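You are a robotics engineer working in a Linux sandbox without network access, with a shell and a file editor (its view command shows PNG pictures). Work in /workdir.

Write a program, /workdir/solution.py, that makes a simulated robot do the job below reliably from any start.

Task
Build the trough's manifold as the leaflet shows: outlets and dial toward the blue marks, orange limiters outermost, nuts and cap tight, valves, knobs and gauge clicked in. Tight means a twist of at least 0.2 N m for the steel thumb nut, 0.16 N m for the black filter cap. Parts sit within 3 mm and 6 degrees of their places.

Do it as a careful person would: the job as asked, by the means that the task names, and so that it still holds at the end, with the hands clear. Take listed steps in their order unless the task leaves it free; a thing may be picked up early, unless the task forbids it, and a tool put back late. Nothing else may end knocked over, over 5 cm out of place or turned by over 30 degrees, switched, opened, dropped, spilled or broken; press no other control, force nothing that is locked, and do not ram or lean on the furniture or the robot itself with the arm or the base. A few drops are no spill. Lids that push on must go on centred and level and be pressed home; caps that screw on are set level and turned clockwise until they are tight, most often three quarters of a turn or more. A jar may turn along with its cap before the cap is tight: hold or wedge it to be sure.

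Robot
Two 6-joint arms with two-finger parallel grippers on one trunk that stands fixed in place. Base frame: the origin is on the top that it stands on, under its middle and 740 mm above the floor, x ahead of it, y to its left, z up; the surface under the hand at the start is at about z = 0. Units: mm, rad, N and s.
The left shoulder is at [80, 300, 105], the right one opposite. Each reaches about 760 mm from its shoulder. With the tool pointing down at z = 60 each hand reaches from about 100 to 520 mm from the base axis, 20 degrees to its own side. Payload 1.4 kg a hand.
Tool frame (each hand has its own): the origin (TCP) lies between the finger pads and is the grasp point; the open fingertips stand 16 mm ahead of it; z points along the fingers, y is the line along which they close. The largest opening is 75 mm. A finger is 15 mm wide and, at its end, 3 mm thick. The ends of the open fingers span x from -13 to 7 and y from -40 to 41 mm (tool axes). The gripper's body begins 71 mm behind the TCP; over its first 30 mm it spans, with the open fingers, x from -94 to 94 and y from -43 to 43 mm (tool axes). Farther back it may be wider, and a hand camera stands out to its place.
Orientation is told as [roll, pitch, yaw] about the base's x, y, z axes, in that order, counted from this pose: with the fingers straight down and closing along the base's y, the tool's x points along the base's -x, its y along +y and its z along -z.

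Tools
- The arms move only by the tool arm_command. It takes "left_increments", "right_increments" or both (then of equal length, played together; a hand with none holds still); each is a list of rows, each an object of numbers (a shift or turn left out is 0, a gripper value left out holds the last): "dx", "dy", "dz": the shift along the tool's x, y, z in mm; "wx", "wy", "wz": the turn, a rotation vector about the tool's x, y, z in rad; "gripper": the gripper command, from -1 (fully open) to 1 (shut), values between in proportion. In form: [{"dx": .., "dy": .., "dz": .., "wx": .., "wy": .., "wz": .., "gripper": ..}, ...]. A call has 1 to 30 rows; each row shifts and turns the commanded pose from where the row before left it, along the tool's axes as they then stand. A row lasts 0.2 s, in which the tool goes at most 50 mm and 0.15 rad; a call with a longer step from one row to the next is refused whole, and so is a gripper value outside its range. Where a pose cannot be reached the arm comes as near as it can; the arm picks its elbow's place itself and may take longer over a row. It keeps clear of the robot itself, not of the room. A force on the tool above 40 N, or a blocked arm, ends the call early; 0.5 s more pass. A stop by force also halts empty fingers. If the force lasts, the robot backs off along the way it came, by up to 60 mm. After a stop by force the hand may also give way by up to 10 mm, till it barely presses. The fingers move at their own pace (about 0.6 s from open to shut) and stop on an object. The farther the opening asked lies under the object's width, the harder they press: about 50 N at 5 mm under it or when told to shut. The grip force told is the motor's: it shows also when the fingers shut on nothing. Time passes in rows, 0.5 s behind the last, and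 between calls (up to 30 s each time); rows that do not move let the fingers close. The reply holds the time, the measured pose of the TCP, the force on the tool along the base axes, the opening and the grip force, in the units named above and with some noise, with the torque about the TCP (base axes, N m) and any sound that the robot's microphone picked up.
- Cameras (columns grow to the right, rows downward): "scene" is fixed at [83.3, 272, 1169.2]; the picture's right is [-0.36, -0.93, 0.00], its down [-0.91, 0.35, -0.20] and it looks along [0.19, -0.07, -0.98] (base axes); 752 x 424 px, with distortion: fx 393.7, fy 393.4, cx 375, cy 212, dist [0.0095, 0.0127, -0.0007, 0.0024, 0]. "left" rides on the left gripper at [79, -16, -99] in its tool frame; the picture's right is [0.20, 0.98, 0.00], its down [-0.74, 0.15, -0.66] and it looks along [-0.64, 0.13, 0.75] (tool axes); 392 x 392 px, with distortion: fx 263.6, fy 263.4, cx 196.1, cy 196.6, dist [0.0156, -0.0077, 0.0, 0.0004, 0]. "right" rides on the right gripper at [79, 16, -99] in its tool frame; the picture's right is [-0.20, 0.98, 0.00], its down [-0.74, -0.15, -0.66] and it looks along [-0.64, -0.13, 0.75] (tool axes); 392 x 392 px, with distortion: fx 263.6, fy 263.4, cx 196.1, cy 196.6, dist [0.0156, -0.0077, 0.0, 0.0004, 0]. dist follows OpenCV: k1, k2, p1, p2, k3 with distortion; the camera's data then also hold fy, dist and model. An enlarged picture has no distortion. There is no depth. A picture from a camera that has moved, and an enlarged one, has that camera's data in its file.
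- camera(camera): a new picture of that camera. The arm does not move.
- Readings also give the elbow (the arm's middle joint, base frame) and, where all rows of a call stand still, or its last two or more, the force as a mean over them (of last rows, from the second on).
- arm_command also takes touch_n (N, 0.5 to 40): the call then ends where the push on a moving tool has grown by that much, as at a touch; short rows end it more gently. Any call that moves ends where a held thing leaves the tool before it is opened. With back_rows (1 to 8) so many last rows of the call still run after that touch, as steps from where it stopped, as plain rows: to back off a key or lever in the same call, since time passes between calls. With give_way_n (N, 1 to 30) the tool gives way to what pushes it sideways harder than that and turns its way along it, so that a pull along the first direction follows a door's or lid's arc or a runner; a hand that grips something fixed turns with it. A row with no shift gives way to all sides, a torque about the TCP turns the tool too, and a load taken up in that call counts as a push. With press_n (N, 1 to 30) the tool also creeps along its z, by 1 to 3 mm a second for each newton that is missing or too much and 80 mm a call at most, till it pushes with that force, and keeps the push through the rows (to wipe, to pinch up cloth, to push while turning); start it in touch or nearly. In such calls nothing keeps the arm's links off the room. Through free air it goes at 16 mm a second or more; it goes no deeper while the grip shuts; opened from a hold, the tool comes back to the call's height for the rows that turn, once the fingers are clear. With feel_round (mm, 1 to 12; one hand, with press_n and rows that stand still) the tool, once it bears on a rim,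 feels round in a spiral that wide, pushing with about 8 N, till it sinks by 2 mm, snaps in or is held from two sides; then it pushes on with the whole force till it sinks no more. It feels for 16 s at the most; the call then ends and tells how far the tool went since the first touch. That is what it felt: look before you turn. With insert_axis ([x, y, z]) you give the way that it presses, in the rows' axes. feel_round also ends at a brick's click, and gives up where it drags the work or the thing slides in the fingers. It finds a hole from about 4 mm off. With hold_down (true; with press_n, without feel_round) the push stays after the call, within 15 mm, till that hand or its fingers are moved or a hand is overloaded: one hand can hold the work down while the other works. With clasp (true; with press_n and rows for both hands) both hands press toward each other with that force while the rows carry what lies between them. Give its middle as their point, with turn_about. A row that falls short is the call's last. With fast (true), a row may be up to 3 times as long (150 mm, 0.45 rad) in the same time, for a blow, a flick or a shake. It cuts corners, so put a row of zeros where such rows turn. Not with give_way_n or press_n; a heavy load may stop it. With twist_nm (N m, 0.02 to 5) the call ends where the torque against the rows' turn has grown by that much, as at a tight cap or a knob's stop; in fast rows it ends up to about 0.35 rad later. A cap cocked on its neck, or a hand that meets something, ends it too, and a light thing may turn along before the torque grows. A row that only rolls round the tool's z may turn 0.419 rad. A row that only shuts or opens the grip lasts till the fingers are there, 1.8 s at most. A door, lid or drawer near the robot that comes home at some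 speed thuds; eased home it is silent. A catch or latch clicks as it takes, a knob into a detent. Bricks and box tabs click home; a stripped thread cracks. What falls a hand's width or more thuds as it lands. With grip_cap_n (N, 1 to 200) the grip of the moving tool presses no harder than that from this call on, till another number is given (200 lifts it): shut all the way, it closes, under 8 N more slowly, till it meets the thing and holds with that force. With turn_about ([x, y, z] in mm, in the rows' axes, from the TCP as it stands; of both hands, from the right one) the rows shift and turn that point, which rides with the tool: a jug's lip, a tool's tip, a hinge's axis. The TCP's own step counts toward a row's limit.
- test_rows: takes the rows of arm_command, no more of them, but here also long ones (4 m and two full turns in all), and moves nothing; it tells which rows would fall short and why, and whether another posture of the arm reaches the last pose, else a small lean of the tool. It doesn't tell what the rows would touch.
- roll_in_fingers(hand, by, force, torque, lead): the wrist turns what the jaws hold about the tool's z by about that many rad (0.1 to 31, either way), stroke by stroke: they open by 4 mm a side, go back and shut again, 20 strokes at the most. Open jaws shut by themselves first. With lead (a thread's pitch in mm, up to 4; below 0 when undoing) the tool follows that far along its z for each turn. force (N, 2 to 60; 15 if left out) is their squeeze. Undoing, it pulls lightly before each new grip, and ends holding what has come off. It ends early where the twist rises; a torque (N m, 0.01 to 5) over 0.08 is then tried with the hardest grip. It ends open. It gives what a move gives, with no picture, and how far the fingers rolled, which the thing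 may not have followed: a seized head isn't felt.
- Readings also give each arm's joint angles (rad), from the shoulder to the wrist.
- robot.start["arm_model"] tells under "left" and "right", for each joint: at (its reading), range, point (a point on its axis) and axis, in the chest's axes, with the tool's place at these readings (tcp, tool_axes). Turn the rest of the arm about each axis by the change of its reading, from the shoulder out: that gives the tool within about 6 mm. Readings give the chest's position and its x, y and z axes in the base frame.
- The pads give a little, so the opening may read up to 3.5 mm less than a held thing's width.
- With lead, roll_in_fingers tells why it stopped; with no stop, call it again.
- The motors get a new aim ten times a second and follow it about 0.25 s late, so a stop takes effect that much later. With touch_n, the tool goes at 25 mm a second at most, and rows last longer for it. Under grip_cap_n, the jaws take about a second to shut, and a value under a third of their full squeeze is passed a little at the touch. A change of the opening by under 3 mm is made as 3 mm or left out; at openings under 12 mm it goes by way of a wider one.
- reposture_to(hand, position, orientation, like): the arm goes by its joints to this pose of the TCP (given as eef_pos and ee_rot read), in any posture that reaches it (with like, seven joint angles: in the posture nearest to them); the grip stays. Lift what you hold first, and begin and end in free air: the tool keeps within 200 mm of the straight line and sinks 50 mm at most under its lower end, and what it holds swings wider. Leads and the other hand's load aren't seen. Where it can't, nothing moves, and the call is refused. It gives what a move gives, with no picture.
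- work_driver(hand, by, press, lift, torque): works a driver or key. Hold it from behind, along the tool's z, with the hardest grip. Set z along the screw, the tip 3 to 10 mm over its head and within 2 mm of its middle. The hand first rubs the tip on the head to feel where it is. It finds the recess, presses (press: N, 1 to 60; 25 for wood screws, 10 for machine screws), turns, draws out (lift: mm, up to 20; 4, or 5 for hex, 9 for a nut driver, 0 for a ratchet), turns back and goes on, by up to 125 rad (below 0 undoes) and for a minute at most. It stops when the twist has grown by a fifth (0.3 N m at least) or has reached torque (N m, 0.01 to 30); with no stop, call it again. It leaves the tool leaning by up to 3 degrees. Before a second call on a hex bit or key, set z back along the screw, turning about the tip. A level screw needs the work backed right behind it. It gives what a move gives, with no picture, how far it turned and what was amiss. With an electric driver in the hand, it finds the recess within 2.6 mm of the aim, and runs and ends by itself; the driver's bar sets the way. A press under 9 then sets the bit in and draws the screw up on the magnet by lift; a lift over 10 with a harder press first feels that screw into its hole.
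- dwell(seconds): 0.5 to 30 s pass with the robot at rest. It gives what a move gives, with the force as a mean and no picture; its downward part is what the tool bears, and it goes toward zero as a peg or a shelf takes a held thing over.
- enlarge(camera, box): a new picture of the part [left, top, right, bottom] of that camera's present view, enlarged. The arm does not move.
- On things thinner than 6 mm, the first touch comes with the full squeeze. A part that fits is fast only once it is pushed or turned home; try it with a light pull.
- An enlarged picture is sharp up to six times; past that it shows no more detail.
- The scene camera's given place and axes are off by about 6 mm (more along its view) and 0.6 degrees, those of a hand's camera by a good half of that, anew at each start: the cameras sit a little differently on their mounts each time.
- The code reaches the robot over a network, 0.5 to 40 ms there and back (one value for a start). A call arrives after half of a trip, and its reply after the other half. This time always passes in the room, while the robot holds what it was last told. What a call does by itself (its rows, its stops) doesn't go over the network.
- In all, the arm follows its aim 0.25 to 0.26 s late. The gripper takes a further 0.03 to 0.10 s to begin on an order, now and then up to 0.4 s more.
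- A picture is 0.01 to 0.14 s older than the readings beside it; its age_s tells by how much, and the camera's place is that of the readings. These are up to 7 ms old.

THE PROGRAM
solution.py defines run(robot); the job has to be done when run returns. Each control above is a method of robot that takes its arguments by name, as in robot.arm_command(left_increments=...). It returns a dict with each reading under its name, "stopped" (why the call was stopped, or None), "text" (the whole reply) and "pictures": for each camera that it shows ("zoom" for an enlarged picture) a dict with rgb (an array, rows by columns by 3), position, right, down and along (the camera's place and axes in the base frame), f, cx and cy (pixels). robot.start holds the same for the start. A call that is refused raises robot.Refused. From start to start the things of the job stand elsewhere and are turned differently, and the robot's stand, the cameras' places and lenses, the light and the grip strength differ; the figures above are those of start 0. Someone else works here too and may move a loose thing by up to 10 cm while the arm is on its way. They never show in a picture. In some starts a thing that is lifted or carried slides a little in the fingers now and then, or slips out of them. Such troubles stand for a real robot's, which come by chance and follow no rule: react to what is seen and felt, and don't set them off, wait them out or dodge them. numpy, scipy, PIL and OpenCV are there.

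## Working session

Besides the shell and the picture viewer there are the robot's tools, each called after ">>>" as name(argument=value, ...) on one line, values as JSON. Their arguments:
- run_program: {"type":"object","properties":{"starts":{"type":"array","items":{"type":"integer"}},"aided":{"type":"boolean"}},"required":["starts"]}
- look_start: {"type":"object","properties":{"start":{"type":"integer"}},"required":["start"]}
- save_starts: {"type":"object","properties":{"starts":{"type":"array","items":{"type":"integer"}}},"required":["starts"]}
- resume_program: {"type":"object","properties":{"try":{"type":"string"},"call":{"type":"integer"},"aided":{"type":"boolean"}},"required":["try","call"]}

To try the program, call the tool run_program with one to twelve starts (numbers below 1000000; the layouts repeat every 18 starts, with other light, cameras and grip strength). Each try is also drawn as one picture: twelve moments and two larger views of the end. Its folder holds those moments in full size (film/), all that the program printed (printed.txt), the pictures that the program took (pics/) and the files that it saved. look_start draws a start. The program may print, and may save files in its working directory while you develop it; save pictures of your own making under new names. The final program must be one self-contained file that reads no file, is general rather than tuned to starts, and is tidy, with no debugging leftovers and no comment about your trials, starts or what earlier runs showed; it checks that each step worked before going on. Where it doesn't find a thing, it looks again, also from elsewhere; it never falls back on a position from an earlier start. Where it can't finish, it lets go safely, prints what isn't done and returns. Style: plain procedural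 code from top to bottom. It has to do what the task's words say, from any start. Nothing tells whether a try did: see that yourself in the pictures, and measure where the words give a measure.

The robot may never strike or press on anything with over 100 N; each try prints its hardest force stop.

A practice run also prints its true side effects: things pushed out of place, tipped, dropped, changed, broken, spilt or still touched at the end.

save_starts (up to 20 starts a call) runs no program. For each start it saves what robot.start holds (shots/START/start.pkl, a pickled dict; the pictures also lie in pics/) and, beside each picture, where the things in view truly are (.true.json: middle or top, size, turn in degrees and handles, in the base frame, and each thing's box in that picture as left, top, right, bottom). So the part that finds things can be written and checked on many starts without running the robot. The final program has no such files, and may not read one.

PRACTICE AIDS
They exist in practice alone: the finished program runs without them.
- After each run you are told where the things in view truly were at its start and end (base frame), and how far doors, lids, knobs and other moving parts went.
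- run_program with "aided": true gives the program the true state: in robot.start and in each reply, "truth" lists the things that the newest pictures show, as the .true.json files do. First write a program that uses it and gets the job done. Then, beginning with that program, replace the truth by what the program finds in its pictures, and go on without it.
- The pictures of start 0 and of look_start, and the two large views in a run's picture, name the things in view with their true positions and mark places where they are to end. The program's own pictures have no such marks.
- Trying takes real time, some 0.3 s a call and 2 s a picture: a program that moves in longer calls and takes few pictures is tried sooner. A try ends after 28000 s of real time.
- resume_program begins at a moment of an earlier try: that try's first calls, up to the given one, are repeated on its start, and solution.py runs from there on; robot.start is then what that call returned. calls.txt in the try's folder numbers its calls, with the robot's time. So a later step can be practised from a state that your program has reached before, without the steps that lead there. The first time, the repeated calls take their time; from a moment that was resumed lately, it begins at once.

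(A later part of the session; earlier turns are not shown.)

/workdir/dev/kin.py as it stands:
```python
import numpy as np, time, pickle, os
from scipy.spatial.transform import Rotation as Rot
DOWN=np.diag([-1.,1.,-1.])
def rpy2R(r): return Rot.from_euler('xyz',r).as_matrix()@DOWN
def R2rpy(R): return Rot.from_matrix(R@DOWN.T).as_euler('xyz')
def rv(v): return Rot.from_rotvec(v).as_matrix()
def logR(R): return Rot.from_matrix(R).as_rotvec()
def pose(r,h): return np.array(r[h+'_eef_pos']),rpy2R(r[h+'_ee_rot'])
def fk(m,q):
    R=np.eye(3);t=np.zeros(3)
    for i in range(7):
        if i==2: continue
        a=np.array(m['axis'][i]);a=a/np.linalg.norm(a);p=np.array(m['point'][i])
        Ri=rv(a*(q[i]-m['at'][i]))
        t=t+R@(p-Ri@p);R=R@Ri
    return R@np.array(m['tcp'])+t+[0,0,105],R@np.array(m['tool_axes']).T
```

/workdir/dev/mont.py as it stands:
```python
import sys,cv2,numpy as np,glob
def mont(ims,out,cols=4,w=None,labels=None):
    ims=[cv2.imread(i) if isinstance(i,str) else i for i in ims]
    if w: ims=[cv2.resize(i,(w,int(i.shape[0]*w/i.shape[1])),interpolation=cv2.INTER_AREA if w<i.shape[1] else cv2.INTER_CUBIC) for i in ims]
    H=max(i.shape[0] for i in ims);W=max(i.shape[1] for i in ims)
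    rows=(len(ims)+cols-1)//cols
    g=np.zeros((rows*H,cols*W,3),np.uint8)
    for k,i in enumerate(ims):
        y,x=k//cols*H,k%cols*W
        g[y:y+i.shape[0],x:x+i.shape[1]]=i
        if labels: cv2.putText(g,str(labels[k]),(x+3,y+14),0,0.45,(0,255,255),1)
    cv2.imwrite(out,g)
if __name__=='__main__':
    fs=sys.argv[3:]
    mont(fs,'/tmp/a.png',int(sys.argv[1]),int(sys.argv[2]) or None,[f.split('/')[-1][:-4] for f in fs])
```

>>> run_program(starts=[2,20,38,7,25], aided=true)

```text
start 2: the program ran to its end; ended at 311 s after 453 calls; force stops 0; side effects: none; picture: runs/008_start2/film.png
truly, at the start (base frame, mm): brass manifold pipe middle [447.0, 287.0, 27.0], turned -90.0 degrees; mesh filter middle [342.0, 539.0, 20.0], turned 107.0 degrees; orange flow limiter middle [219.0, 141.0, 9.0], turned -174.0 degrees; green flow limiter middle [338.0, -30.0, 9.0], turned -173.0 degrees; green flow limiter middle [325.0, -128.0, 9.0], turned -57.0 degrees; orange flow limiter middle [577.0, -82.0, 9.0], turned 6.0 degrees; steel thumb nut middle [200.0, 263.0, 11.0], turned 167.0 degrees; steel thumb nut middle [579.0, 515.0, 11.0], turned 151.0 degrees; black filter cap middle [274.0, 616.0, 14.0], turned 101.0 degrees; white valve head middle [474.0, -83.0, 12.0], turned 108.0 degrees; blue valve knob middle [245.0, -123.0, 8.0], turned 70.0 degrees; white valve head middle [110.0, 201.0, 12.0], turned -70.0 degrees; blue valve knob middle [187.0, -41.0, 8.0], turned 133.0 degrees; white valve head middle [226.0, 92.0, 12.0], turned 80.0 degrees; blue valve knob middle [146.0, 126.0, 8.0], turned 125.0 degrees; white valve head middle [490.0, 38.0, 12.0], turned -94.0 degrees
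truly, at the end (base frame, mm): brass manifold pipe middle [447.0, 287.0, 27.0], turned -90.0 degrees; mesh filter middle [342.0, 539.0, 20.0], turned 107.0 degrees; orange flow limiter middle [219.0, 141.0, 9.0], turned -174.0 degrees; green flow limiter middle [338.0, -30.0, 9.0], turned -173.0 degrees; green flow limiter middle [325.0, -128.0, 9.0], turned -57.0 degrees; orange flow limiter middle [577.0, -82.0, 9.0], turned 6.0 degrees; steel thumb nut middle [200.0, 263.0, 11.0], turned 167.0 degrees; steel thumb nut middle [579.0, 515.0, 11.0], turned 151.0 degrees; black filter cap middle [274.0, 616.0, 14.0], turned 101.0 degrees; white valve head middle [474.0, -83.0, 12.0], turned 108.0 degrees; blue valve knob middle [245.0, -123.0, 8.0], turned 70.0 degrees; white valve head middle [110.0, 201.0, 12.0], turned -70.0 degrees; blue valve knob middle [187.0, -41.0, 8.0], turned 133.0 degrees; white valve head middle [226.0, 92.0, 12.0], turned 80.0 degrees; blue valve knob middle [146.0, 126.0, 8.0], turned 125.0 degrees; white valve head middle [490.0, 38.0, 12.0], turned -94.0 degrees

start 20: the program ran to its end; ended at 317 s after 453 calls; force stops 0; side effects: none; picture: runs/008_start20/film.png
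truly, at the start (base frame, mm): brass manifold pipe middle [447.0, 287.0, 27.0], turned -90.0 degrees; mesh filter middle [342.0, 539.0, 20.0], turned 107.0 degrees; orange flow limiter middle [219.0, 141.0, 9.0], turned -174.0 degrees; green flow limiter middle [338.0, -30.0, 9.0], turned -173.0 degrees; green flow limiter middle [325.0, -128.0, 9.0], turned -57.0 degrees; orange flow limiter middle [577.0, -82.0, 9.0], turned 6.0 degrees; steel thumb nut middle [200.0, 263.0, 11.0], turned 167.0 degrees; steel thumb nut middle [579.0, 515.0, 11.0], turned 151.0 degrees; black filter cap middle [274.0, 616.0, 14.0], turned 101.0 degrees; white valve head middle [474.0, -83.0, 12.0], turned 108.0 degrees; blue valve knob middle [245.0, -123.0, 8.0], turned 70.0 degrees; white valve head middle [110.0, 201.0, 12.0], turned -70.0 degrees; blue valve knob middle [187.0, -41.0, 8.0], turned 133.0 degrees; white valve head middle [226.0, 92.0, 12.0], turned 80.0 degrees; blue valve knob middle [146.0, 126.0, 8.0], turned 125.0 degrees; white valve head middle [490.0, 38.0, 12.0], turned -94.0 degrees
truly, at the end (base frame, mm): brass manifold pipe middle [447.0, 287.0, 27.0], turned -90.0 degrees; mesh filter middle [342.0, 539.0, 20.0], turned 107.0 degrees; orange flow limiter middle [219.0, 141.0, 9.0], turned -174.0 degrees; green flow limiter middle [338.0, -30.0, 9.0], turned -173.0 degrees; green flow limiter middle [325.0, -128.0, 9.0], turned -57.0 degrees; orange flow limiter middle [577.0, -82.0, 9.0], turned 6.0 degrees; steel thumb nut middle [200.0, 263.0, 11.0], turned 167.0 degrees; steel thumb nut middle [579.0, 515.0, 11.0], turned 151.0 degrees; black filter cap middle [274.0, 616.0, 14.0], turned 101.0 degrees; white valve head middle [474.0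, -83.0, 12.0], turned 108.0 degrees; blue valve knob middle [245.0, -123.0, 8.0], turned 70.0 degrees; white valve head middle [110.0, 201.0, 12.0], turned -70.0 degrees; blue valve knob middle [187.0, -41.0, 8.0], turned 133.0 degrees; white valve head middle [226.0, 92.0, 12.0], turned 80.0 degrees; blue valve knob middle [146.0, 126.0, 8.0], turned 125.0 degrees; white valve head middle [490.0, 38.0, 12.0], turned -94.0 degrees

start 38: the program ran to its end; ended at 317 s after 453 calls; force stops 0; side effects: none; picture: runs/008_start38/film.png
truly, at the start (base frame, mm): brass manifold pipe middle [447.0, 287.0, 27.0], turned -90.0 degrees; mesh filter middle [342.0, 539.0, 20.0], turned 107.0 degrees; orange flow limiter middle [219.0, 141.0, 9.0], turned -174.0 degrees; green flow limiter middle [338.0, -30.0, 9.0], turned -173.0 degrees; green flow limiter middle [325.0, -128.0, 9.0], turned -57.0 degrees; orange flow limiter middle [577.0, -82.0, 9.0], turned 6.0 degrees; steel thumb nut middle [200.0, 263.0, 11.0], turned 167.0 degrees; steel thumb nut middle [579.0, 515.0, 11.0], turned 151.0 degrees; black filter cap middle [274.0, 616.0, 14.0], turned 101.0 degrees; white valve head middle [474.0, -83.0, 12.0], turned 108.0 degrees; blue valve knob middle [245.0, -123.0, 8.0], turned 70.0 degrees; white valve head middle [110.0, 201.0, 12.0], turned -70.0 degrees; blue valve knob middle [187.0, -41.0, 8.0], turned 133.0 degrees; white valve head middle [226.0, 92.0, 12.0], turned 80.0 degrees; blue valve knob middle [146.0, 126.0, 8.0], turned 125.0 degrees; white valve head middle [490.0, 38.0, 12.0], turned -94.0 degrees
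truly, at the end (base frame, mm): brass manifold pipe middle [447.0, 287.0, 27.0], turned -90.0 degrees; mesh filter middle [342.0, 539.0, 20.0], turned 107.0 degrees; orange flow limiter middle [219.0, 141.0, 9.0], turned -174.0 degrees; green flow limiter middle [338.0, -30.0, 9.0], turned -173.0 degrees; green flow limiter middle [325.0, -128.0, 9.0], turned -57.0 degrees; orange flow limiter middle [577.0, -82.0, 9.0], turned 6.0 degrees; steel thumb nut middle [200.0, 263.0, 11.0], turned 167.0 degrees; steel thumb nut middle [579.0, 515.0, 11.0], turned 151.0 degrees; black filter cap middle [274.0, 616.0, 14.0], turned 101.0 degrees; white valve head middle [474.0, -83.0, 12.0], turned 108.0 degrees; blue valve knob middle [245.0, -123.0, 8.0], turned 70.0 degrees; white valve head middle [110.0, 201.0, 12.0], turned -70.0 degrees; blue valve knob middle [187.0, -41.0, 8.0], turned 133.0 degrees; white valve head middle [226.0, 92.0, 12.0], turned 80.0 degrees; blue valve knob middle [146.0, 126.0, 8.0], turned 125.0 degrees; white valve head middle [490.0, 38.0, 12.0], turned -94.0 degrees

start 7: the program ran to its end; ended at 312 s after 453 calls; force stops 0; side effects: none; picture: runs/008_start7/film.png
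truly, at the start (base frame, mm): brass manifold pipe middle [435.0, 29.0, 27.0], turned -88.0 degrees; mesh filter middle [543.0, 263.0, 20.0], turned 164.0 degrees; orange flow limiter middle [59.0, -168.0, 9.0], turned -17.0 degrees; green flow limiter middle [290.0, -355.0, 9.0], turned -67.0 degrees; green flow limiter middle [121.0, -70.0, 9.0], turned -21.0 degrees; steel thumb nut middle [423.0, 389.0, 11.0], turned -159.0 degrees; steel thumb nut middle [364.0, 124.0, 11.0], turned 18.0 degrees; black filter cap middle [240.0, 440.0, 14.0], turned 142.0 degrees; white valve head middle [491.0, -397.0, 12.0], turned -8.0 degrees; blue valve knob middle [583.0, -253.0, 8.0], turned -168.0 degrees; white valve head middle [424.0, -199.0, 12.0], turned -14.0 degrees; blue valve knob middle [427.0, -380.0, 8.0], turned 130.0 degrees; white valve head middle [476.0, -269.0, 12.0], turned 71.0 degrees; blue valve knob middle [219.0, -397.0, 8.0], turned -111.0 degrees; white valve head middle [131.0, -197.0, 12.0], turned -39.0 degrees; blue valve knob middle [183.0, -7.0, 8.0], turned 17.0 degrees
truly, at the end (base frame, mm): brass manifold pipe middle [435.0, 29.0, 27.0], turned -88.0 degrees; mesh filter middle [543.0, 263.0, 20.0], turned 164.0 degrees; orange flow limiter middle [59.0, -168.0, 9.0], turned -17.0 degrees; green flow limiter middle [290.0, -355.0, 9.0], turned -67.0 degrees; green flow limiter middle [121.0, -70.0, 9.0], turned -21.0 degrees; steel thumb nut middle [423.0, 389.0, 11.0], turned -159.0 degrees; steel thumb nut middle [364.0, 124.0, 11.0], turned 18.0 degrees; black filter cap middle [240.0, 440.0, 14.0], turned 142.0 degrees; white valve head middle [491.0, -397.0, 12.0], turned -8.0 degrees; blue valve knob middle [583.0,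 -253.0, 8.0], turned -168.0 degrees; white valve head middle [424.0, -199.0, 12.0], turned -14.0 degrees; blue valve knob middle [427.0, -380.0, 8.0], turned 130.0 degrees; white valve head middle [476.0, -269.0, 12.0], turned 71.0 degrees; blue valve knob middle [219.0, -397.0, 8.0], turned -111.0 degrees; white valve head middle [131.0, -197.0, 12.0], turned -39.0 degrees; blue valve knob middle [183.0, -7.0, 8.0], turned 17.0 degrees

start 25: the program ran to its end; ended at 315 s after 453 calls; force stops 0; side effects: none; picture: runs/008_start25/film.png
truly, at the start (base frame, mm): brass manifold pipe middle [435.0, 29.0, 27.0], turned -88.0 degrees; mesh filter middle [543.0, 263.0, 20.0], turned 164.0 degrees; orange flow limiter middle [59.0, -168.0, 9.0], turned -17.0 degrees; green flow limiter middle [121.0, -70.0, 9.0], turned -21.0 degrees; orange flow limiter middle [239.0, -233.0, 9.0], turned -78.0 degrees; steel thumb nut middle [423.0, 389.0, 11.0], turned -159.0 degrees; steel thumb nut middle [364.0, 124.0, 11.0], turned 18.0 degrees; white valve head middle [491.0, -397.0, 12.0], turned -8.0 degrees; blue valve knob middle [583.0, -253.0, 8.0], turned -168.0 degrees; white valve head middle [424.0, -199.0, 12.0], turned -14.0 degrees; blue valve knob middle [427.0, -380.0, 8.0], turned 130.0 degrees; white valve head middle [476.0, -269.0, 12.0], turned 71.0 degrees; blue valve knob middle [219.0, -397.0, 8.0], turned -111.0 degrees; white valve head middle [131.0, -197.0, 12.0], turned -39.0 degrees; blue valve knob middle [183.0, -7.0, 8.0], turned 17.0 degrees; pressure gauge middle [37.0, 106.0, 11.0], turned -87.0 degrees
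truly, at the end (base frame, mm): brass manifold pipe middle [435.0, 29.0, 27.0], turned -88.0 degrees; mesh filter middle [543.0, 263.0, 20.0], turned 164.0 degrees; orange flow limiter middle [59.0, -168.0, 9.0], turned -17.0 degrees; green flow limiter middle [290.0, -355.0, 9.0], turned -67.0 degrees; green flow limiter middle [121.0, -70.0, 9.0], turned -21.0 degrees; orange flow limiter middle [239.0, -233.0, 9.0], turned -78.0 degrees; steel thumb nut middle [423.0, 389.0, 11.0], turned -159.0 degrees; steel thumb nut middle [364.0, 124.0, 11.0], turned 18.0 degrees; black filter cap middle [240.0, 440.0, 14.0], turned 142.0 degrees; white valve head middle [491.0, -397.0, 12.0], turned -8.0 degrees; blue valve knob middle [583.0, -253.0, 8.0], turned -168.0 degrees; white valve head middle [424.0, -199.0, 12.0], turned -14.0 degrees; blue valve knob middle [427.0, -380.0, 8.0], turned 130.0 degrees; white valve head middle [476.0, -269.0, 12.0], turned 71.0 degrees; blue valve knob middle [219.0, -397.0, 8.0], turned -111.0 degrees; white valve head middle [131.0, -197.0, 12.0], turned -39.0 degrees
```

```bash
cd /workdir; cat > dev/vis.py <<'E'
import numpy as np, cv2
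from scipy.spatial.transform import Rotation as Rot
def rv(v): return Rot.from_rotvec(v).as_matrix()
def prep(p):
    rgb=p['rgb']
    if p.get('dist') is not None:
        K=np.array([[p['f'],0,p['cx']],[0,p.get('fy',p['f']),p['cy']],[0,0,1]]);K2=K.copy();K2[1,1]=p['f']
        m=cv2.initUndistortRectifyMap(K,np.asarray(p['dist'],float),None,K2,rgb.shape[1::-1],cv2.CV_32FC1)
        rgb=cv2.remap(rgb,*m,cv2.INTER_CUBIC,borderMode=cv2.BORDER_REPLICATE)
    A=np.stack([p['right'],p['down'],p['along']],1);U,_,V=np.linalg.svd(A)
    return dict(rgb=rgb,img=cv2.GaussianBlur(rgb.astype(np.float32),(0,0),0.8),f=p['f'],c=np.array([p['cx'],p['cy']]),C=np.array(p['position'],float),A=U@V)
def project(v,X):
    Y=(np.asarray(X,float)-v['C'])@v['A']
    return v['c']+v['f']*Y[...,:2]/np.maximum(Y[...,2:],1e-3)
def seg(a,b,n):
    a=np.array(a,float);b=np.array(b,float);s=(np.arange(n)+.5)/n
    return a+s[:,None]*(b-a),np.tile((b-a)/np.linalg.norm(b-a),(n,1))
def circ(c,r,n):
    a=np.arange(n)*2*np.pi/n;z=0*a
    return np.array(c,float)+r*np.stack([np.cos(a),np.sin(a),z],1),np.stack([-np.sin(a),np.cos(a),z],1)
def cat(L): return tuple(np.concatenate(x) for x in zip(*L))
def normals(v,X,T):
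    u=project(v,X);d=project(v,X+0.01*T)-u
    d/=np.linalg.norm(d,axis=1,keepdims=True)+1e-12
    return u,np.stack([d[:,1],-d[:,0]],1)
def profile(v,u,n,rng):
    s=np.arange(-rng-1,rng+1.01,1.0,dtype=np.float32)
    g=(u[:,None,:]+s[None,:,None]*n[:,None,:]).astype(np.float32)
    I=cv2.remap(v['img'],g[...,0],g[...,1],cv2.INTER_LINEAR,borderMode=cv2.BORDER_REPLICATE)
    return np.linalg.norm(I[:,2:]-I[:,:-2],axis=2)/2
def match(v,u,n,rng,thr=3):
    rng=int(np.ceil(rng))+1
    G=profile(v,u,n,rng);s=np.arange(-rng+1,rng)
    M=G[:,1:-1];pk=(M>=G[:,:-2])&(M>G[:,2:])&(M>thr)
    sc=pk*np.sqrt(M)*np.exp(-(s/rng)**2)
    k=sc.argmax(1);i=np.arange(len(u))
    a,b,c=G[i,k],G[i,k+1],G[i,k+2]
    return s[k]+0.5*(a-c)/np.minimum(a-2*b+c,-1e-6),sc[i,k]>0
def inside(v,u,m=3):
    h,w=v['img'].shape[:2]
    return (u[:,0]>m)&(u[:,1]>m)&(u[:,0]<w-1-m)&(u[:,1]<h-1-m)
E
cat > dev/cal1.py <<'E'
import pickle,sys,numpy as np,cv2
sys.path.insert(0,'/workdir/dev')
from vis import *
from kin import *
from mont import mont
from scipy.optimize import least_squares
def marks():
    L=[]
    for y in (16,-30,-76,-122):
        c=[(-47.8,y-12,10),(-31.8,y-12,10),(-31.8,y+12,10),(-47.8,y+12,10)]
        L+=[seg(c[i],c[(i+1)%4],8) for i in range(4)]
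    return cat(L)
def pipe():
    return cat([circ((0,y,54),r,24) for y,r in [(118,10.8),(66,8.6),(16,8.8),(-30,8.8),(-76,8.8),(-122,8.8)]])
def outline(C):
    L=[]
    c=[(-52.5,-200),(52.5,-200),(52.5,200),(-52.5,200)];N=[(0,-1),(1,0),(0,1),(-1,0)]
    for i in range(4):
        z=0.5 if (C[:2]-c[i])@N[i]>0 else 9.5
        if z>5: L.append(seg(c[i]+(z,),c[(i+1)%4]+(z,),30 if i%2 else 10))
    return cat(L)
def blue(v):
    r=v['rgb'].astype(int);return (r[...,2]-r[...,0]>35)&(r[...,1]-r[...,0]>15)&(r[...,1]>0.62*r[...,2])
def solve(v,B,PP,fingers):
    v=dict(v)
    X0=np.array([[-39.8,y,10] for y in (16,-30,-76,-122)])+B
    n,lab,st,cen=cv2.connectedComponentsWithStats(blue(v).astype('u1'))
    cen=cen[1:][st[1:,4]>25]
    u=project(v,X0);best=None
    for c in cen:
        for k in range(4):
            d=c-u[k]
            if np.linalg.norm(d)>45: continue
            D=np.linalg.norm((u+d)[:,None]-cen[None],axis=2)
            e=np.minimum(D.min(1),12).sum()
            if best is None or e<best[0]: best=(e,cen[D.argmin(1)],D.min(1)<12)
    if best is None or best[2].sum()<3: return None
    C0,A0=v['C'],v['A']
    def mk(x): return dict(v,C=C0+x[:3],A=rv(x[3:])@A0)
    sg=np.array([6,6,6,.04,.04,.04])
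    x=least_squares(lambda x:np.r_[(project(mk(x),X0)-best[1])[best[2]].ravel(),x/sg],np.zeros(6),x_scale=sg).x
    for rng,use in [(3,0),(2,0),(8,1),(4,1),(3,2),(2,2),(1.5,2),(1.5,2)]:
        w=mk(x);L=[marks()]
        if use>0: L.append(outline(w['C']-B))
        X,T=cat(L);X=X+B
        if use>1:
            P,Q=pipe();X=np.r_[X,P@PP[1].T+PP[0]];T=np.r_[T,Q@PP[1].T]
        u,nn=normals(w,X,T);ok=inside(w,u)
        ok[ok]&=~fingers[u[ok,1].astype(int),u[ok,0].astype(int)]
        X,u,nn=X[ok],u[ok],nn[ok]
        s,ok=match(w,u,nn,rng);X,tg,nn=X[ok],(u+s[:,None]*nn)[ok],nn[ok]
        res=least_squares(lambda x:np.r_[((project(mk(x),X)-tg)*nn).sum(1),0.5*x/sg],x,x_scale=sg,loss='cauchy',f_scale=max(0.3,rng/4));x=res.x
    return mk(x),X,tg,nn,np.median(np.abs(res.fun))
if __name__=='__main__':
  for st in (2,20,38,7,25):
    L=pickle.load(open(f'/workdir/runs/008_start{st}/log.pkl','rb'))
    B,PP=(np.array([327,250,0.]),(np.array([450,286.5,0]),rv([0,0,0.008]))) if st%18==2 else (np.array([277,10,0.]),(np.array([438,29,0]),rv([0,0,0.035])))
    V=[prep(l['pic']) for l in L]
    sd=np.std([v['img'] for v in V],0).mean(2);mx=np.percentile([v['img'][...,0]-v['img'][...,2] for v in V],90,axis=0)
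    fingers=cv2.dilate((mx<25).astype('u1'),np.ones((7,7)))>0;fingers[:130]=False
    out=[];ims=[]
    for l,v in zip(L,V):
        r=solve(v,B,PP,fingers)
        out.append(r and dict(tag=l['tag'],read=l['read'],C0=v['C'],A0=v['A'],C=r[0]['C'],A=r[0]['A'],X=r[1],tg=r[2],nn=r[3],med=r[4],f=v['f'],c=v['c']))
        if r and len(ims)<6:
            im=cv2.resize(v['rgb'][:,:,::-1],None,fx=2,fy=2)
            for u in project(r[0],r[1]): cv2.circle(im,tuple(np.round(u*2+.5).astype(int)),1,(0,0,255),-1)
            ims.append(im[:500])
    pickle.dump(out,open(f'/tmp/cal{st}.pkl','wb'))
    o=[x for x in out if x]
    print(st,len(o),np.percentile([x['med'] for x in o],[10,50,90]))
    E=np.array([np.r_[x['C']-x['C0'],np.degrees(logR(x['A']@x['A0'].T))] for x in o]);print(E.mean(0).round(2),E.std(0).round(2))
    if st==2: mont(ims,'/tmp/a.png',2)
E
python3 dev/cal1.py
```

```text
2 116 [0.16000048 0.25443147 0.35223709]
[ 7.21 -9.74 -7.31 -0.81  1.31 -1.15] [3.81 7.06 4.24 1.25 1.3  0.42]
20 130 [0.27732789 0.31735877 0.38291542]
[ 1.94 -3.69 -5.13 -1.27  0.81 -1.12] [3.06 3.44 3.39 1.27 0.84 0.53]
38 130 [0.21939599 0.27644533 0.33877041]
[ 1.15 -6.34 -1.25 -0.91  1.05 -0.93] [3.47 3.68 4.76 1.45 1.3  0.46]
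7 129 [0.31103089 0.3893808  0.47835306]
[ 0.5   2.38 -5.96  0.31  1.7  -3.37] [7.78 5.11 5.17 0.96 1.05 0.83]
25 117 [0.33376252 0.40111301 0.49257243]
[-4.32 -0.17 -2.77 -0.06  1.84 -3.25] [5.6  4.85 4.44 0.87 0.9  0.52]
```

View /tmp/a.png

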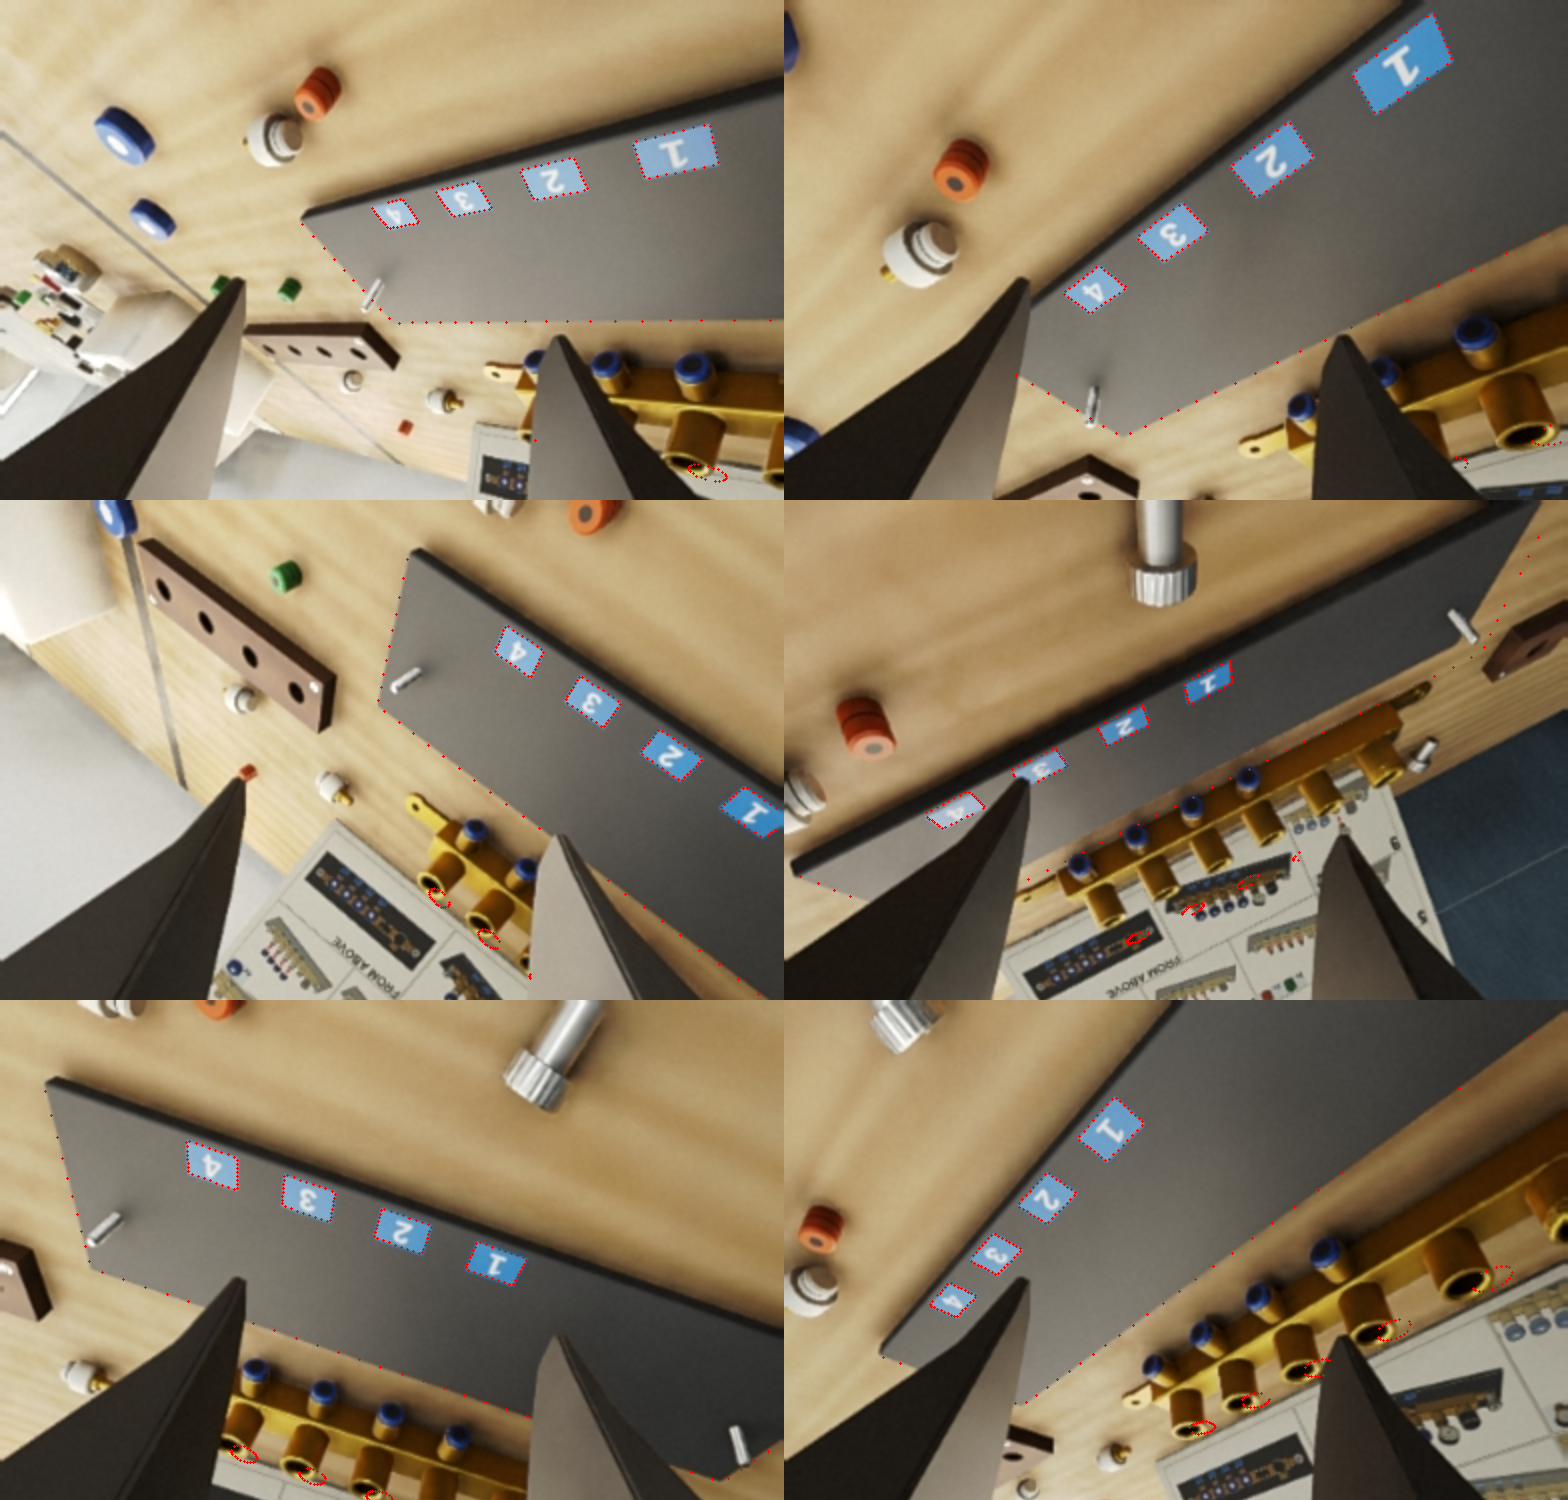

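```bash
cd /workdir; sed -i 's/for y in (16,-30,-76,-122)/for y in (16.5,-29.5,-75.5,-121.5)/g; s/return cat(\[circ((0,y,54),r,24) for y,r in .*/return cat([circ((0,y,54 if r>10 else 50),r,24) for y,r in [(117.5,10.8),(67,8.6),(16.5,8.8),(-29.5,8.8),(-75.5,8.8),(-121.5,8.8)]])/; s/np.array(\[327,250,0.\]),(np.array(\[450,286.5,0\])/np.array([327,260,0.]),(np.array([450.3,286.7,0])/' dev/cal1.py; python3 dev/cal1.py
cat > dev/cal2.py <<'E'
import pickle,sys,numpy as np
sys.path.insert(0,'/workdir/dev')
from vis import *
from kin import *
from scipy.optimize import least_squares
np.set_printoptions(precision=2,suppress=True,linewidth=200)
def frames(m,q):
    R=np.eye(3);t=np.array([0,0,105.]);A=[];P=[]
    for i in (0,1,3,4,5,6):
        a=np.array(m['axis'][i]);a=a/np.linalg.norm(a);p=np.array(m['point'][i])
        A.append(R@a);P.append(R@p+t)
        Ri=rv(a*(q[i]-m['at'][i]));t=t+R@(p-Ri@p);R=R@Ri
    return np.array(A),np.array(P),R@np.array(m['tcp'])+t,R@np.array(m['tool_axes']).T
if __name__=='__main__':
  for st in (2,20,38,7,25):
    h='left' if st%18==2 else 'right'
    m=pickle.load(open(f'/workdir/runs/008_start{st}/model.pkl','rb'))[h]
    O=[o for o in pickle.load(open(f'/tmp/cal{st}.pkl','rb')) if o]
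    print('==',st)
    d=np.array([np.r_[fk(m,o['read'][h+'_joint angles'])[0]-o['read'][h+'_eef_pos'],np.degrees(logR(fk(m,o['read'][h+'_joint angles'])[1]@pose(o['read'],h)[1].T))] for o in O])
    print('fk-read',d.mean(0),d.std(0))
    for o in O[10:42]:
        if st in(20,) and o['tag']!='c':
            A,P,p,R=frames(m,o['read'][h+'_joint angles'])
            w=logR(o['A']@o['A0'].T)
            print(o['tag'],o['C']-o['C0'],np.degrees(w),round(o['med'],2),np.round(o['read'][h+'_joint angles'],3).tolist())
E
python3 dev/cal2.py
```

```text
2 117 [0.15900501 0.25099359 0.35230415]
[ 7.79 -0.67 -6.09 -0.58  1.5  -0.98] [3.83 7.29 4.34 1.31 1.42 0.46]
20 130 [0.29582379 0.34700194 0.42423493]
[ 2.07  5.08 -3.61 -1.01  1.05 -0.79] [2.93 3.76 4.01 1.19 0.86 0.5 ]
38 130 [0.22611505 0.27130478 0.3664875 ]
[ 0.68  2.04  1.01 -0.46  1.14 -0.71] [2.41 3.18 4.06 1.37 1.21 0.43]
7 129 [0.3424527  0.42123195 0.48944874]
[ 2.61  1.91 -4.88  0.42  2.26 -3.22] [7.47 4.63 5.55 0.82 1.01 0.75]
25 117 [0.36525278 0.43697254 0.49797344]
[-1.46 -0.82 -2.19  0.05  2.38 -3.08] [5.49 4.65 4.67 0.82 0.71 0.71]
== 2
fk-read [ 0.02  0.02 -0.05  0.01 -0.01 -0.  ] [0.2  0.21 0.22 0.06 0.06 0.06]
== 20
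fk-read [-0.05  0.01  0.03 -0.01 -0.   -0.  ] [0.18 0.19 0.21 0.05 0.07 0.06]
h0+1 [ 0.86  8.55 -6.32] [-1.63  0.76 -1.74] 0.38 [0.143, -0.6, 0.0, 1.96, 1.412, 1.304, -0.271]
h0-1 [ 0.34  0.05 -0.63] [-0.54  1.41 -0.08] 0.39 [0.119, -0.606, 0.0, 1.963, 1.412, 1.304, -0.271]
h1+1 [ 1.29  9.04 -6.38] [-1.74  0.88 -1.6 ] 0.34 [0.143, -0.59, 0.0, 1.965, 1.407, 1.304, -0.271]
h1-1 [ 1.18  8.51 -5.64] [-1.54  0.9  -1.57] 0.34 [0.14, -0.614, 0.0, 1.963, 1.407, 1.3, -0.271]
h3+1 [ 2.05  2.7  -1.99] [-1.02  1.56 -0.62] 0.34 [0.136, -0.597, 0.0, 1.984, 1.403, 1.3, -0.274]
h3-1 [ 0.42  1.19 -0.86] [-0.6   1.4  -0.26] 0.38 [0.147, -0.604, 0.0, 1.946, 1.405, 1.302, -0.262]
h4+1 [ 0.79  0.44 -0.89] [-0.63  1.39 -0.28] 0.38 [0.145, -0.604, 0.0, 1.962, 1.428, 1.306, -0.26]
h4-1 [-0.07  1.18 -2.03] [-0.66  1.16 -0.5 ] 0.37 [0.129, -0.597, 0.0, 1.962, 1.391, 1.304, -0.281]
h5+1 [-1.37  1.37 -3.01] [-0.6   0.94 -0.29] 0.44 [0.134, -0.599, 0.0, 1.962, 1.408, 1.319, -0.274]
h5-1 [ 1.8   4.36 -3.28] [-1.17  1.27 -0.8 ] 0.38 [0.147, -0.607, 0.0, 1.962, 1.408, 1.286, -0.264]
h6+1 [ 0.16  0.15 -0.8 ] [-0.59  1.39 -0.36] 0.39 [0.14, -0.597, 0.0, 1.962, 1.408, 1.307, -0.251]
h6-1 [ 1.62  2.76 -1.64] [-0.89  1.53 -0.5 ] 0.37 [0.147, -0.6, 0.0, 1.962, 1.408, 1.309, -0.279]
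h0+1 [ 3.38  1.8  -9.14] [-2.11  0.02 -1.27] 0.34 [-0.164, -0.525, 0.0, 2.056, 1.33, 1.108, -1.382]
h0-1 [ 3.55  2.69 -9.48] [-2.23  0.01 -0.97] 0.29 [-0.199, -0.524, 0.0, 2.056, 1.328, 1.107, -1.384]
== 38
fk-read [-0.    0.05 -0.02  0.    0.01 -0.  ] [0.18 0.19 0.23 0.05 0.06 0.06]
== 7
fk-read [-0.01 -0.    0.   -0.   -0.01 -0.  ] [0.21 0.21 0.24 0.06 0.05 0.06]
== 25
fk-read [-0.   -0.03 -0.02  0.   -0.01 -0.  ] [0.21 0.2  0.26 0.06 0.06 0.06]
```

```bash
cd /workdir; cat > /tmp/m.py <<'E'
import pickle,sys,numpy as np,cv2
sys.path.insert(0,'/workdir/dev')
from vis import *
from mont import mont
L=pickle.load(open(f'/workdir/runs/008_start20/log.pkl','rb'))
O=pickle.load(open(f'/tmp/cal20.pkl','rb'))
ims=[]
for i in (14,15,30,33):
    v=prep(L[i]['pic']);o=O[i];v.update(C=o['C'],A=o['A'])
    im=cv2.resize(v['rgb'][:,:,::-1],None,fx=2,fy=2,interpolation=cv2.INTER_CUBIC)
    for u,t,n in zip(project(v,o['X']),o['tg'],o['nn']):
        r=(t-u)@n
        cv2.line(im,tuple(np.round(u*2+.5).astype(int)),tuple(np.round((u+n*r*8)*2+.5).astype(int)),(0,0,255),1)
    ims.append(im[:600])
mont(ims,'/tmp/a.png',2)
E
python3 /tmp/m.py
```

```text
(no output)
```

View /tmp/a.png

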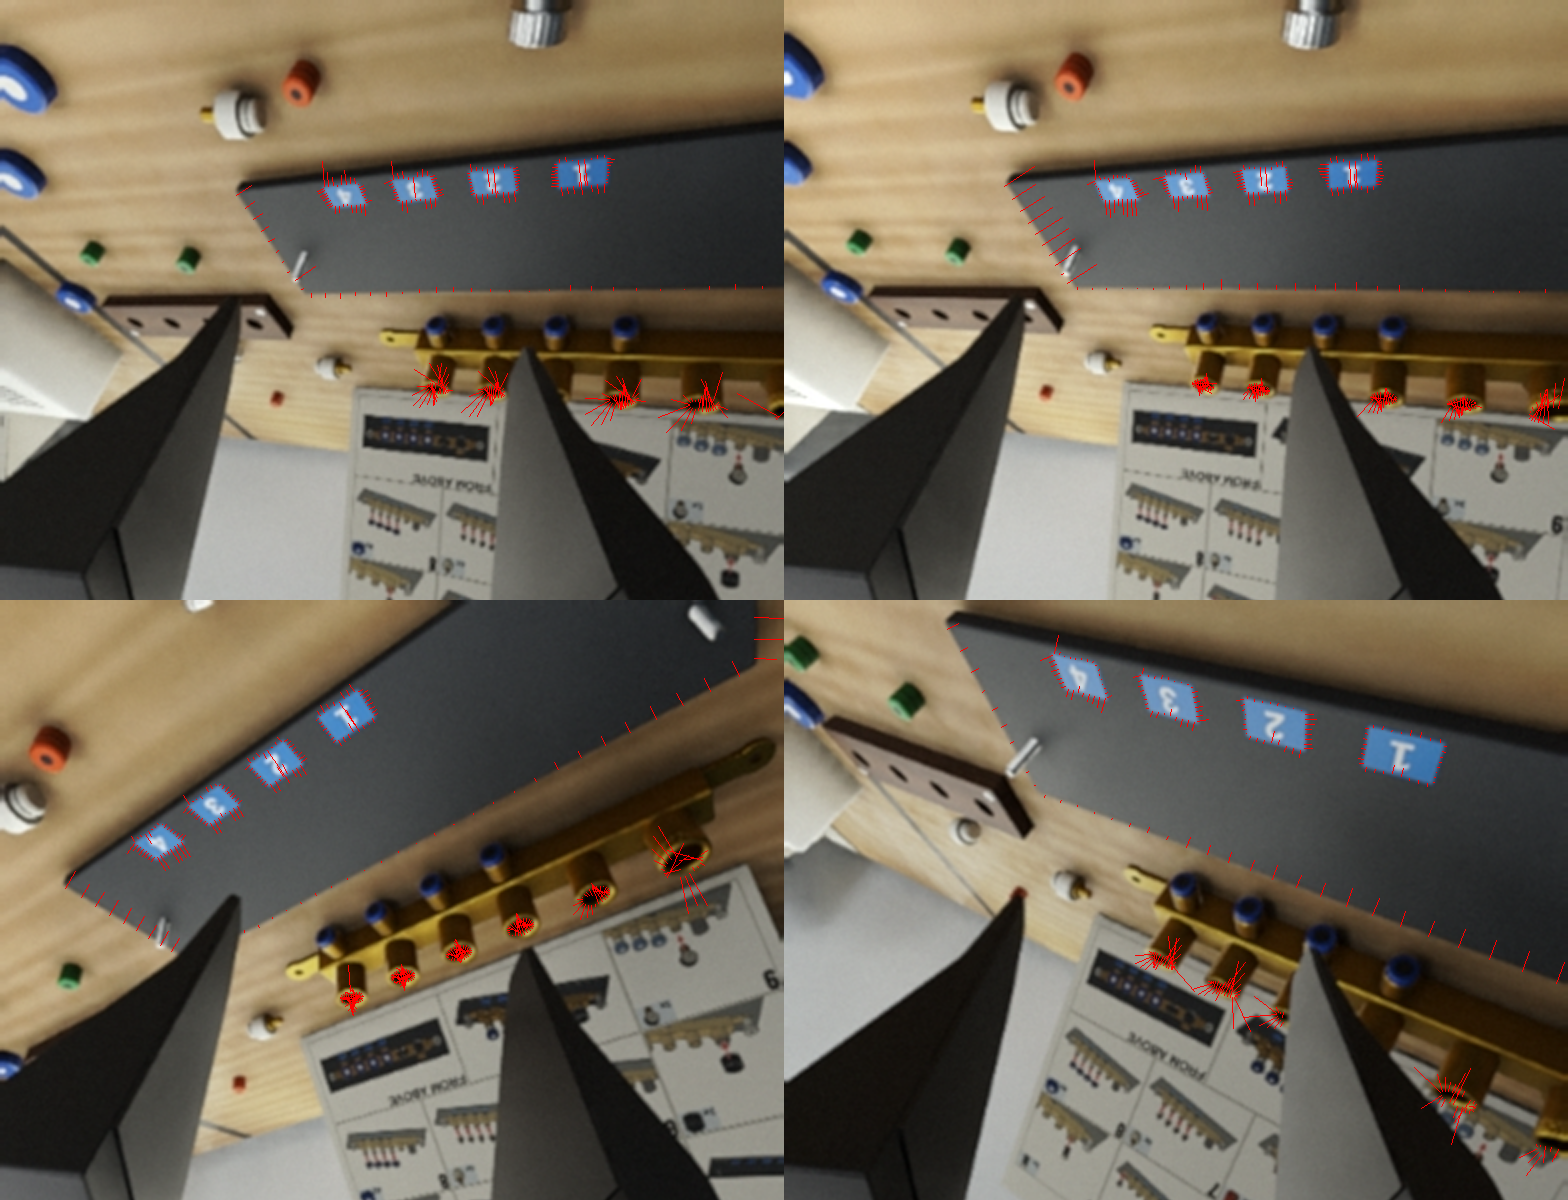

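```bash
cd /workdir; cat > dev/cal3.py <<'E'
import pickle,sys,numpy as np,cv2
sys.path.insert(0,'/workdir/dev')
from vis import *
from kin import *
from cal2 import frames
from scipy.optimize import least_squares
np.set_printoptions(precision=2,suppress=True,linewidth=200)
for st in (20,38,7):
    h='left' if st%18==2 else 'right'
    m=pickle.load(open(f'/workdir/runs/008_start{st}/model.pkl','rb'))[h]
    L=pickle.load(open(f'/workdir/runs/008_start{st}/log.pkl','rb'))
    O=pickle.load(open(f'/tmp/cal{st}.pkl','rb'))
    idx=[i for i,l in enumerate(L) if l['tag']=='h0+1']
    for i0 in idx:
        out=[]
        for k,j in enumerate(range(6)):
            a,b=i0+2*k,i0+2*k+1
            if not O[a]: continue
            va,vb=prep(L[a]['pic']),prep(L[b]['pic'])
            ga,gb=[cv2.cvtColor(v['rgb'],cv2.COLOR_RGB2GRAY) for v in (va,vb)]
            mask=np.zeros_like(ga);mask[10:135,10:-10]=1;mask[135:200,135:240]=1
            u=cv2.goodFeaturesToTrack(ga,100,0.02,5,mask=mask)
            dR=O[a]['A']@O[a]['A0'].T;dC=O[a]['C']-O[a]['C0']
            wa=dict(va,C=va['C']+dC,A=dR@va['A']);wb=dict(vb,C=vb['C']+dC,A=dR@vb['A'])
            d=np.c_[(u[:,0]-wa['c'])/wa['f'],np.ones(len(u))]@wa['A'].T
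            X=wa['C']+d*((12-wa['C'][2])/d[:,2:])
            u2,ok,_=cv2.calcOpticalFlowPyrLK(ga,gb,u,project(wb,X).astype('f')[:,None].copy(),winSize=(11,11),maxLevel=2,flags=cv2.OPTFLOW_USE_INITIAL_FLOW)
            A,P,p,R=frames(m,L[b]['read'][h+'_joint angles'])
            def f(x):
                Q=rv(A[k]*x[0]);return (project(dict(wb,C=P[k]+Q@(wb['C']-P[k]),A=Q@wb['A']),X)-u2[:,0]).ravel()
            r=least_squares(f,[0.],loss='cauchy',f_scale=0.3,x_scale=0.01)
            jj=(0,1,3,4,5,6)[k]
            out.append('%d: dq %.1f play %.1f (%.2f)'%(jj,1000*(L[b]['read'][h+'_joint angles'][jj]-L[a]['read'][h+'_joint angles'][jj]),r.x[0]*1000,np.median(abs(r.fun))))
        print(st,' | '.join(out))
E
python3 dev/cal3.py
```

```text
20 0: dq -24.0 play -5.5 (0.32) | 1: dq -24.0 play -0.3 (0.22) | 3: dq -38.0 play -1.5 (0.67) | 4: dq -37.0 play 0.9 (0.22) | 5: dq -33.0 play -2.7 (0.20) | 6: dq -28.0 play 1.5 (0.39)
20 0: dq -35.0 play -6.5 (0.32) | 1: dq -22.0 play -0.9 (0.49) | 3: dq -35.0 play 1.0 (0.36) | 4: dq -46.0 play -1.9 (1.05) | 5: dq -47.0 play -3.4 (0.27) | 6: dq -23.0 play 0.9 (0.33)
20 0: dq -30.0 play -4.6 (0.42) | 1: dq -38.0 play 3.5 (0.81) | 3: dq -38.0 play 0.9 (0.69) | 4: dq -26.0 play -0.0 (0.58) | 5: dq -44.0 play -5.4 (0.27) | 6: dq -29.0 play -3.9 (0.33)
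20 0: dq -15.0 play -5.1 (0.25) | 1: dq -35.0 play 0.6 (0.74) | 3: dq -41.0 play 1.2 (0.22) | 4: dq -31.0 play -0.4 (0.48) | 5: dq -40.0 play -0.2 (0.10) | 6: dq -26.0 play 2.3 (0.37)
20 0: dq -16.0 play -4.8 (0.17) | 1: dq -33.0 play 4.0 (0.80) | 3: dq -31.0 play 2.0 (1.03) | 4: dq -34.0 play 0.6 (0.89) | 5: dq -47.0 play -6.4 (0.71) | 6: dq -34.0 play -3.5 (0.32)
38 0: dq -19.0 play -3.8 (0.33) | 1: dq -29.0 play 1.7 (0.17) | 3: dq -28.0 play -1.4 (0.66) | 4: dq -41.0 play -0.4 (0.51) | 5: dq -46.0 play -0.2 (0.41) | 6: dq -33.0 play -4.9 (0.35)
38 0: dq -10.0 play -4.9 (0.24) | 1: dq -38.0 play 3.6 (1.56) | 3: dq -26.0 play 1.3 (0.48) | 4: dq -37.0 play 1.7 (0.39) | 5: dq -51.0 play 0.5 (0.34) | 6: dq -17.0 play 4.2 (0.46)
38 0: dq -25.0 play -4.2 (0.47) | 1: dq -38.0 play 0.4 (0.21) | 3: dq -35.0 play -1.8 (1.04) | 4: dq -32.0 play 1.0 (0.29) | 5: dq -45.0 play -4.0 (0.54) | 6: dq -33.0 play -1.3 (0.16)
38 0: dq -21.0 play -4.5 (0.27) | 1: dq -30.0 play -5.7 (0.23) | 3: dq -39.0 play 3.8 (0.46) | 4: dq -24.0 play 2.8 (0.50) | 5: dq -40.0 play -0.4 (0.81) | 6: dq -32.0 play 0.7 (0.22)
38 0: dq -24.0 play -6.5 (0.25) | 1: dq -33.0 play 1.2 (0.64) | 3: dq -46.0 play -1.5 (0.30) | 4: dq -32.0 play -0.3 (0.90) | 5: dq -39.0 play -0.1 (0.25) | 6: dq -24.0 play 10.6 (0.53)
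7 0: dq -23.0 play -2.3 (0.79) | 1: dq -49.0 play 4.9 (0.71) | 3: dq -23.0 play 0.5 (0.38) | 4: dq -44.0 play -1.0 (0.51) | 5: dq -35.0 play 0.2 (0.50) | 6: dq -33.0 play -2.6 (0.43)
7 0: dq -12.0 play -4.5 (0.28) | 1: dq -28.0 play -2.6 (0.54) | 3: dq -40.0 play -3.0 (0.49) | 4: dq -50.0 play -3.5 (0.76) | 5: dq -37.0 play -5.3 (0.18) | 6: dq -26.0 play -0.1 (0.11)
7 0: dq -18.0 play -5.7 (0.29) | 1: dq -22.0 play -0.5 (0.52) | 3: dq -28.0 play 0.9 (0.69) | 4: dq -54.0 play 0.1 (0.45) | 5: dq -35.0 play -5.4 (0.38) | 6: dq -26.0 play -0.6 (0.45)
7 0: dq -19.0 play -4.5 (0.43) | 3: dq -26.0 play -0.1 (0.45) | 4: dq -51.0 play -8.6 (0.79) | 5: dq -35.0 play -0.9 (0.28) | 6: dq -29.0 play -0.8 (0.33)
7 0: dq -23.0 play -6.7 (0.32) | 1: dq -42.0 play -1.3 (0.64) | 3: dq -44.0 play -2.2 (1.43) | 4: dq -49.0 play -1.8 (0.93) | 5: dq -31.0 play -4.1 (0.35) | 6: dq -12.0 play 7.8 (0.49)
```

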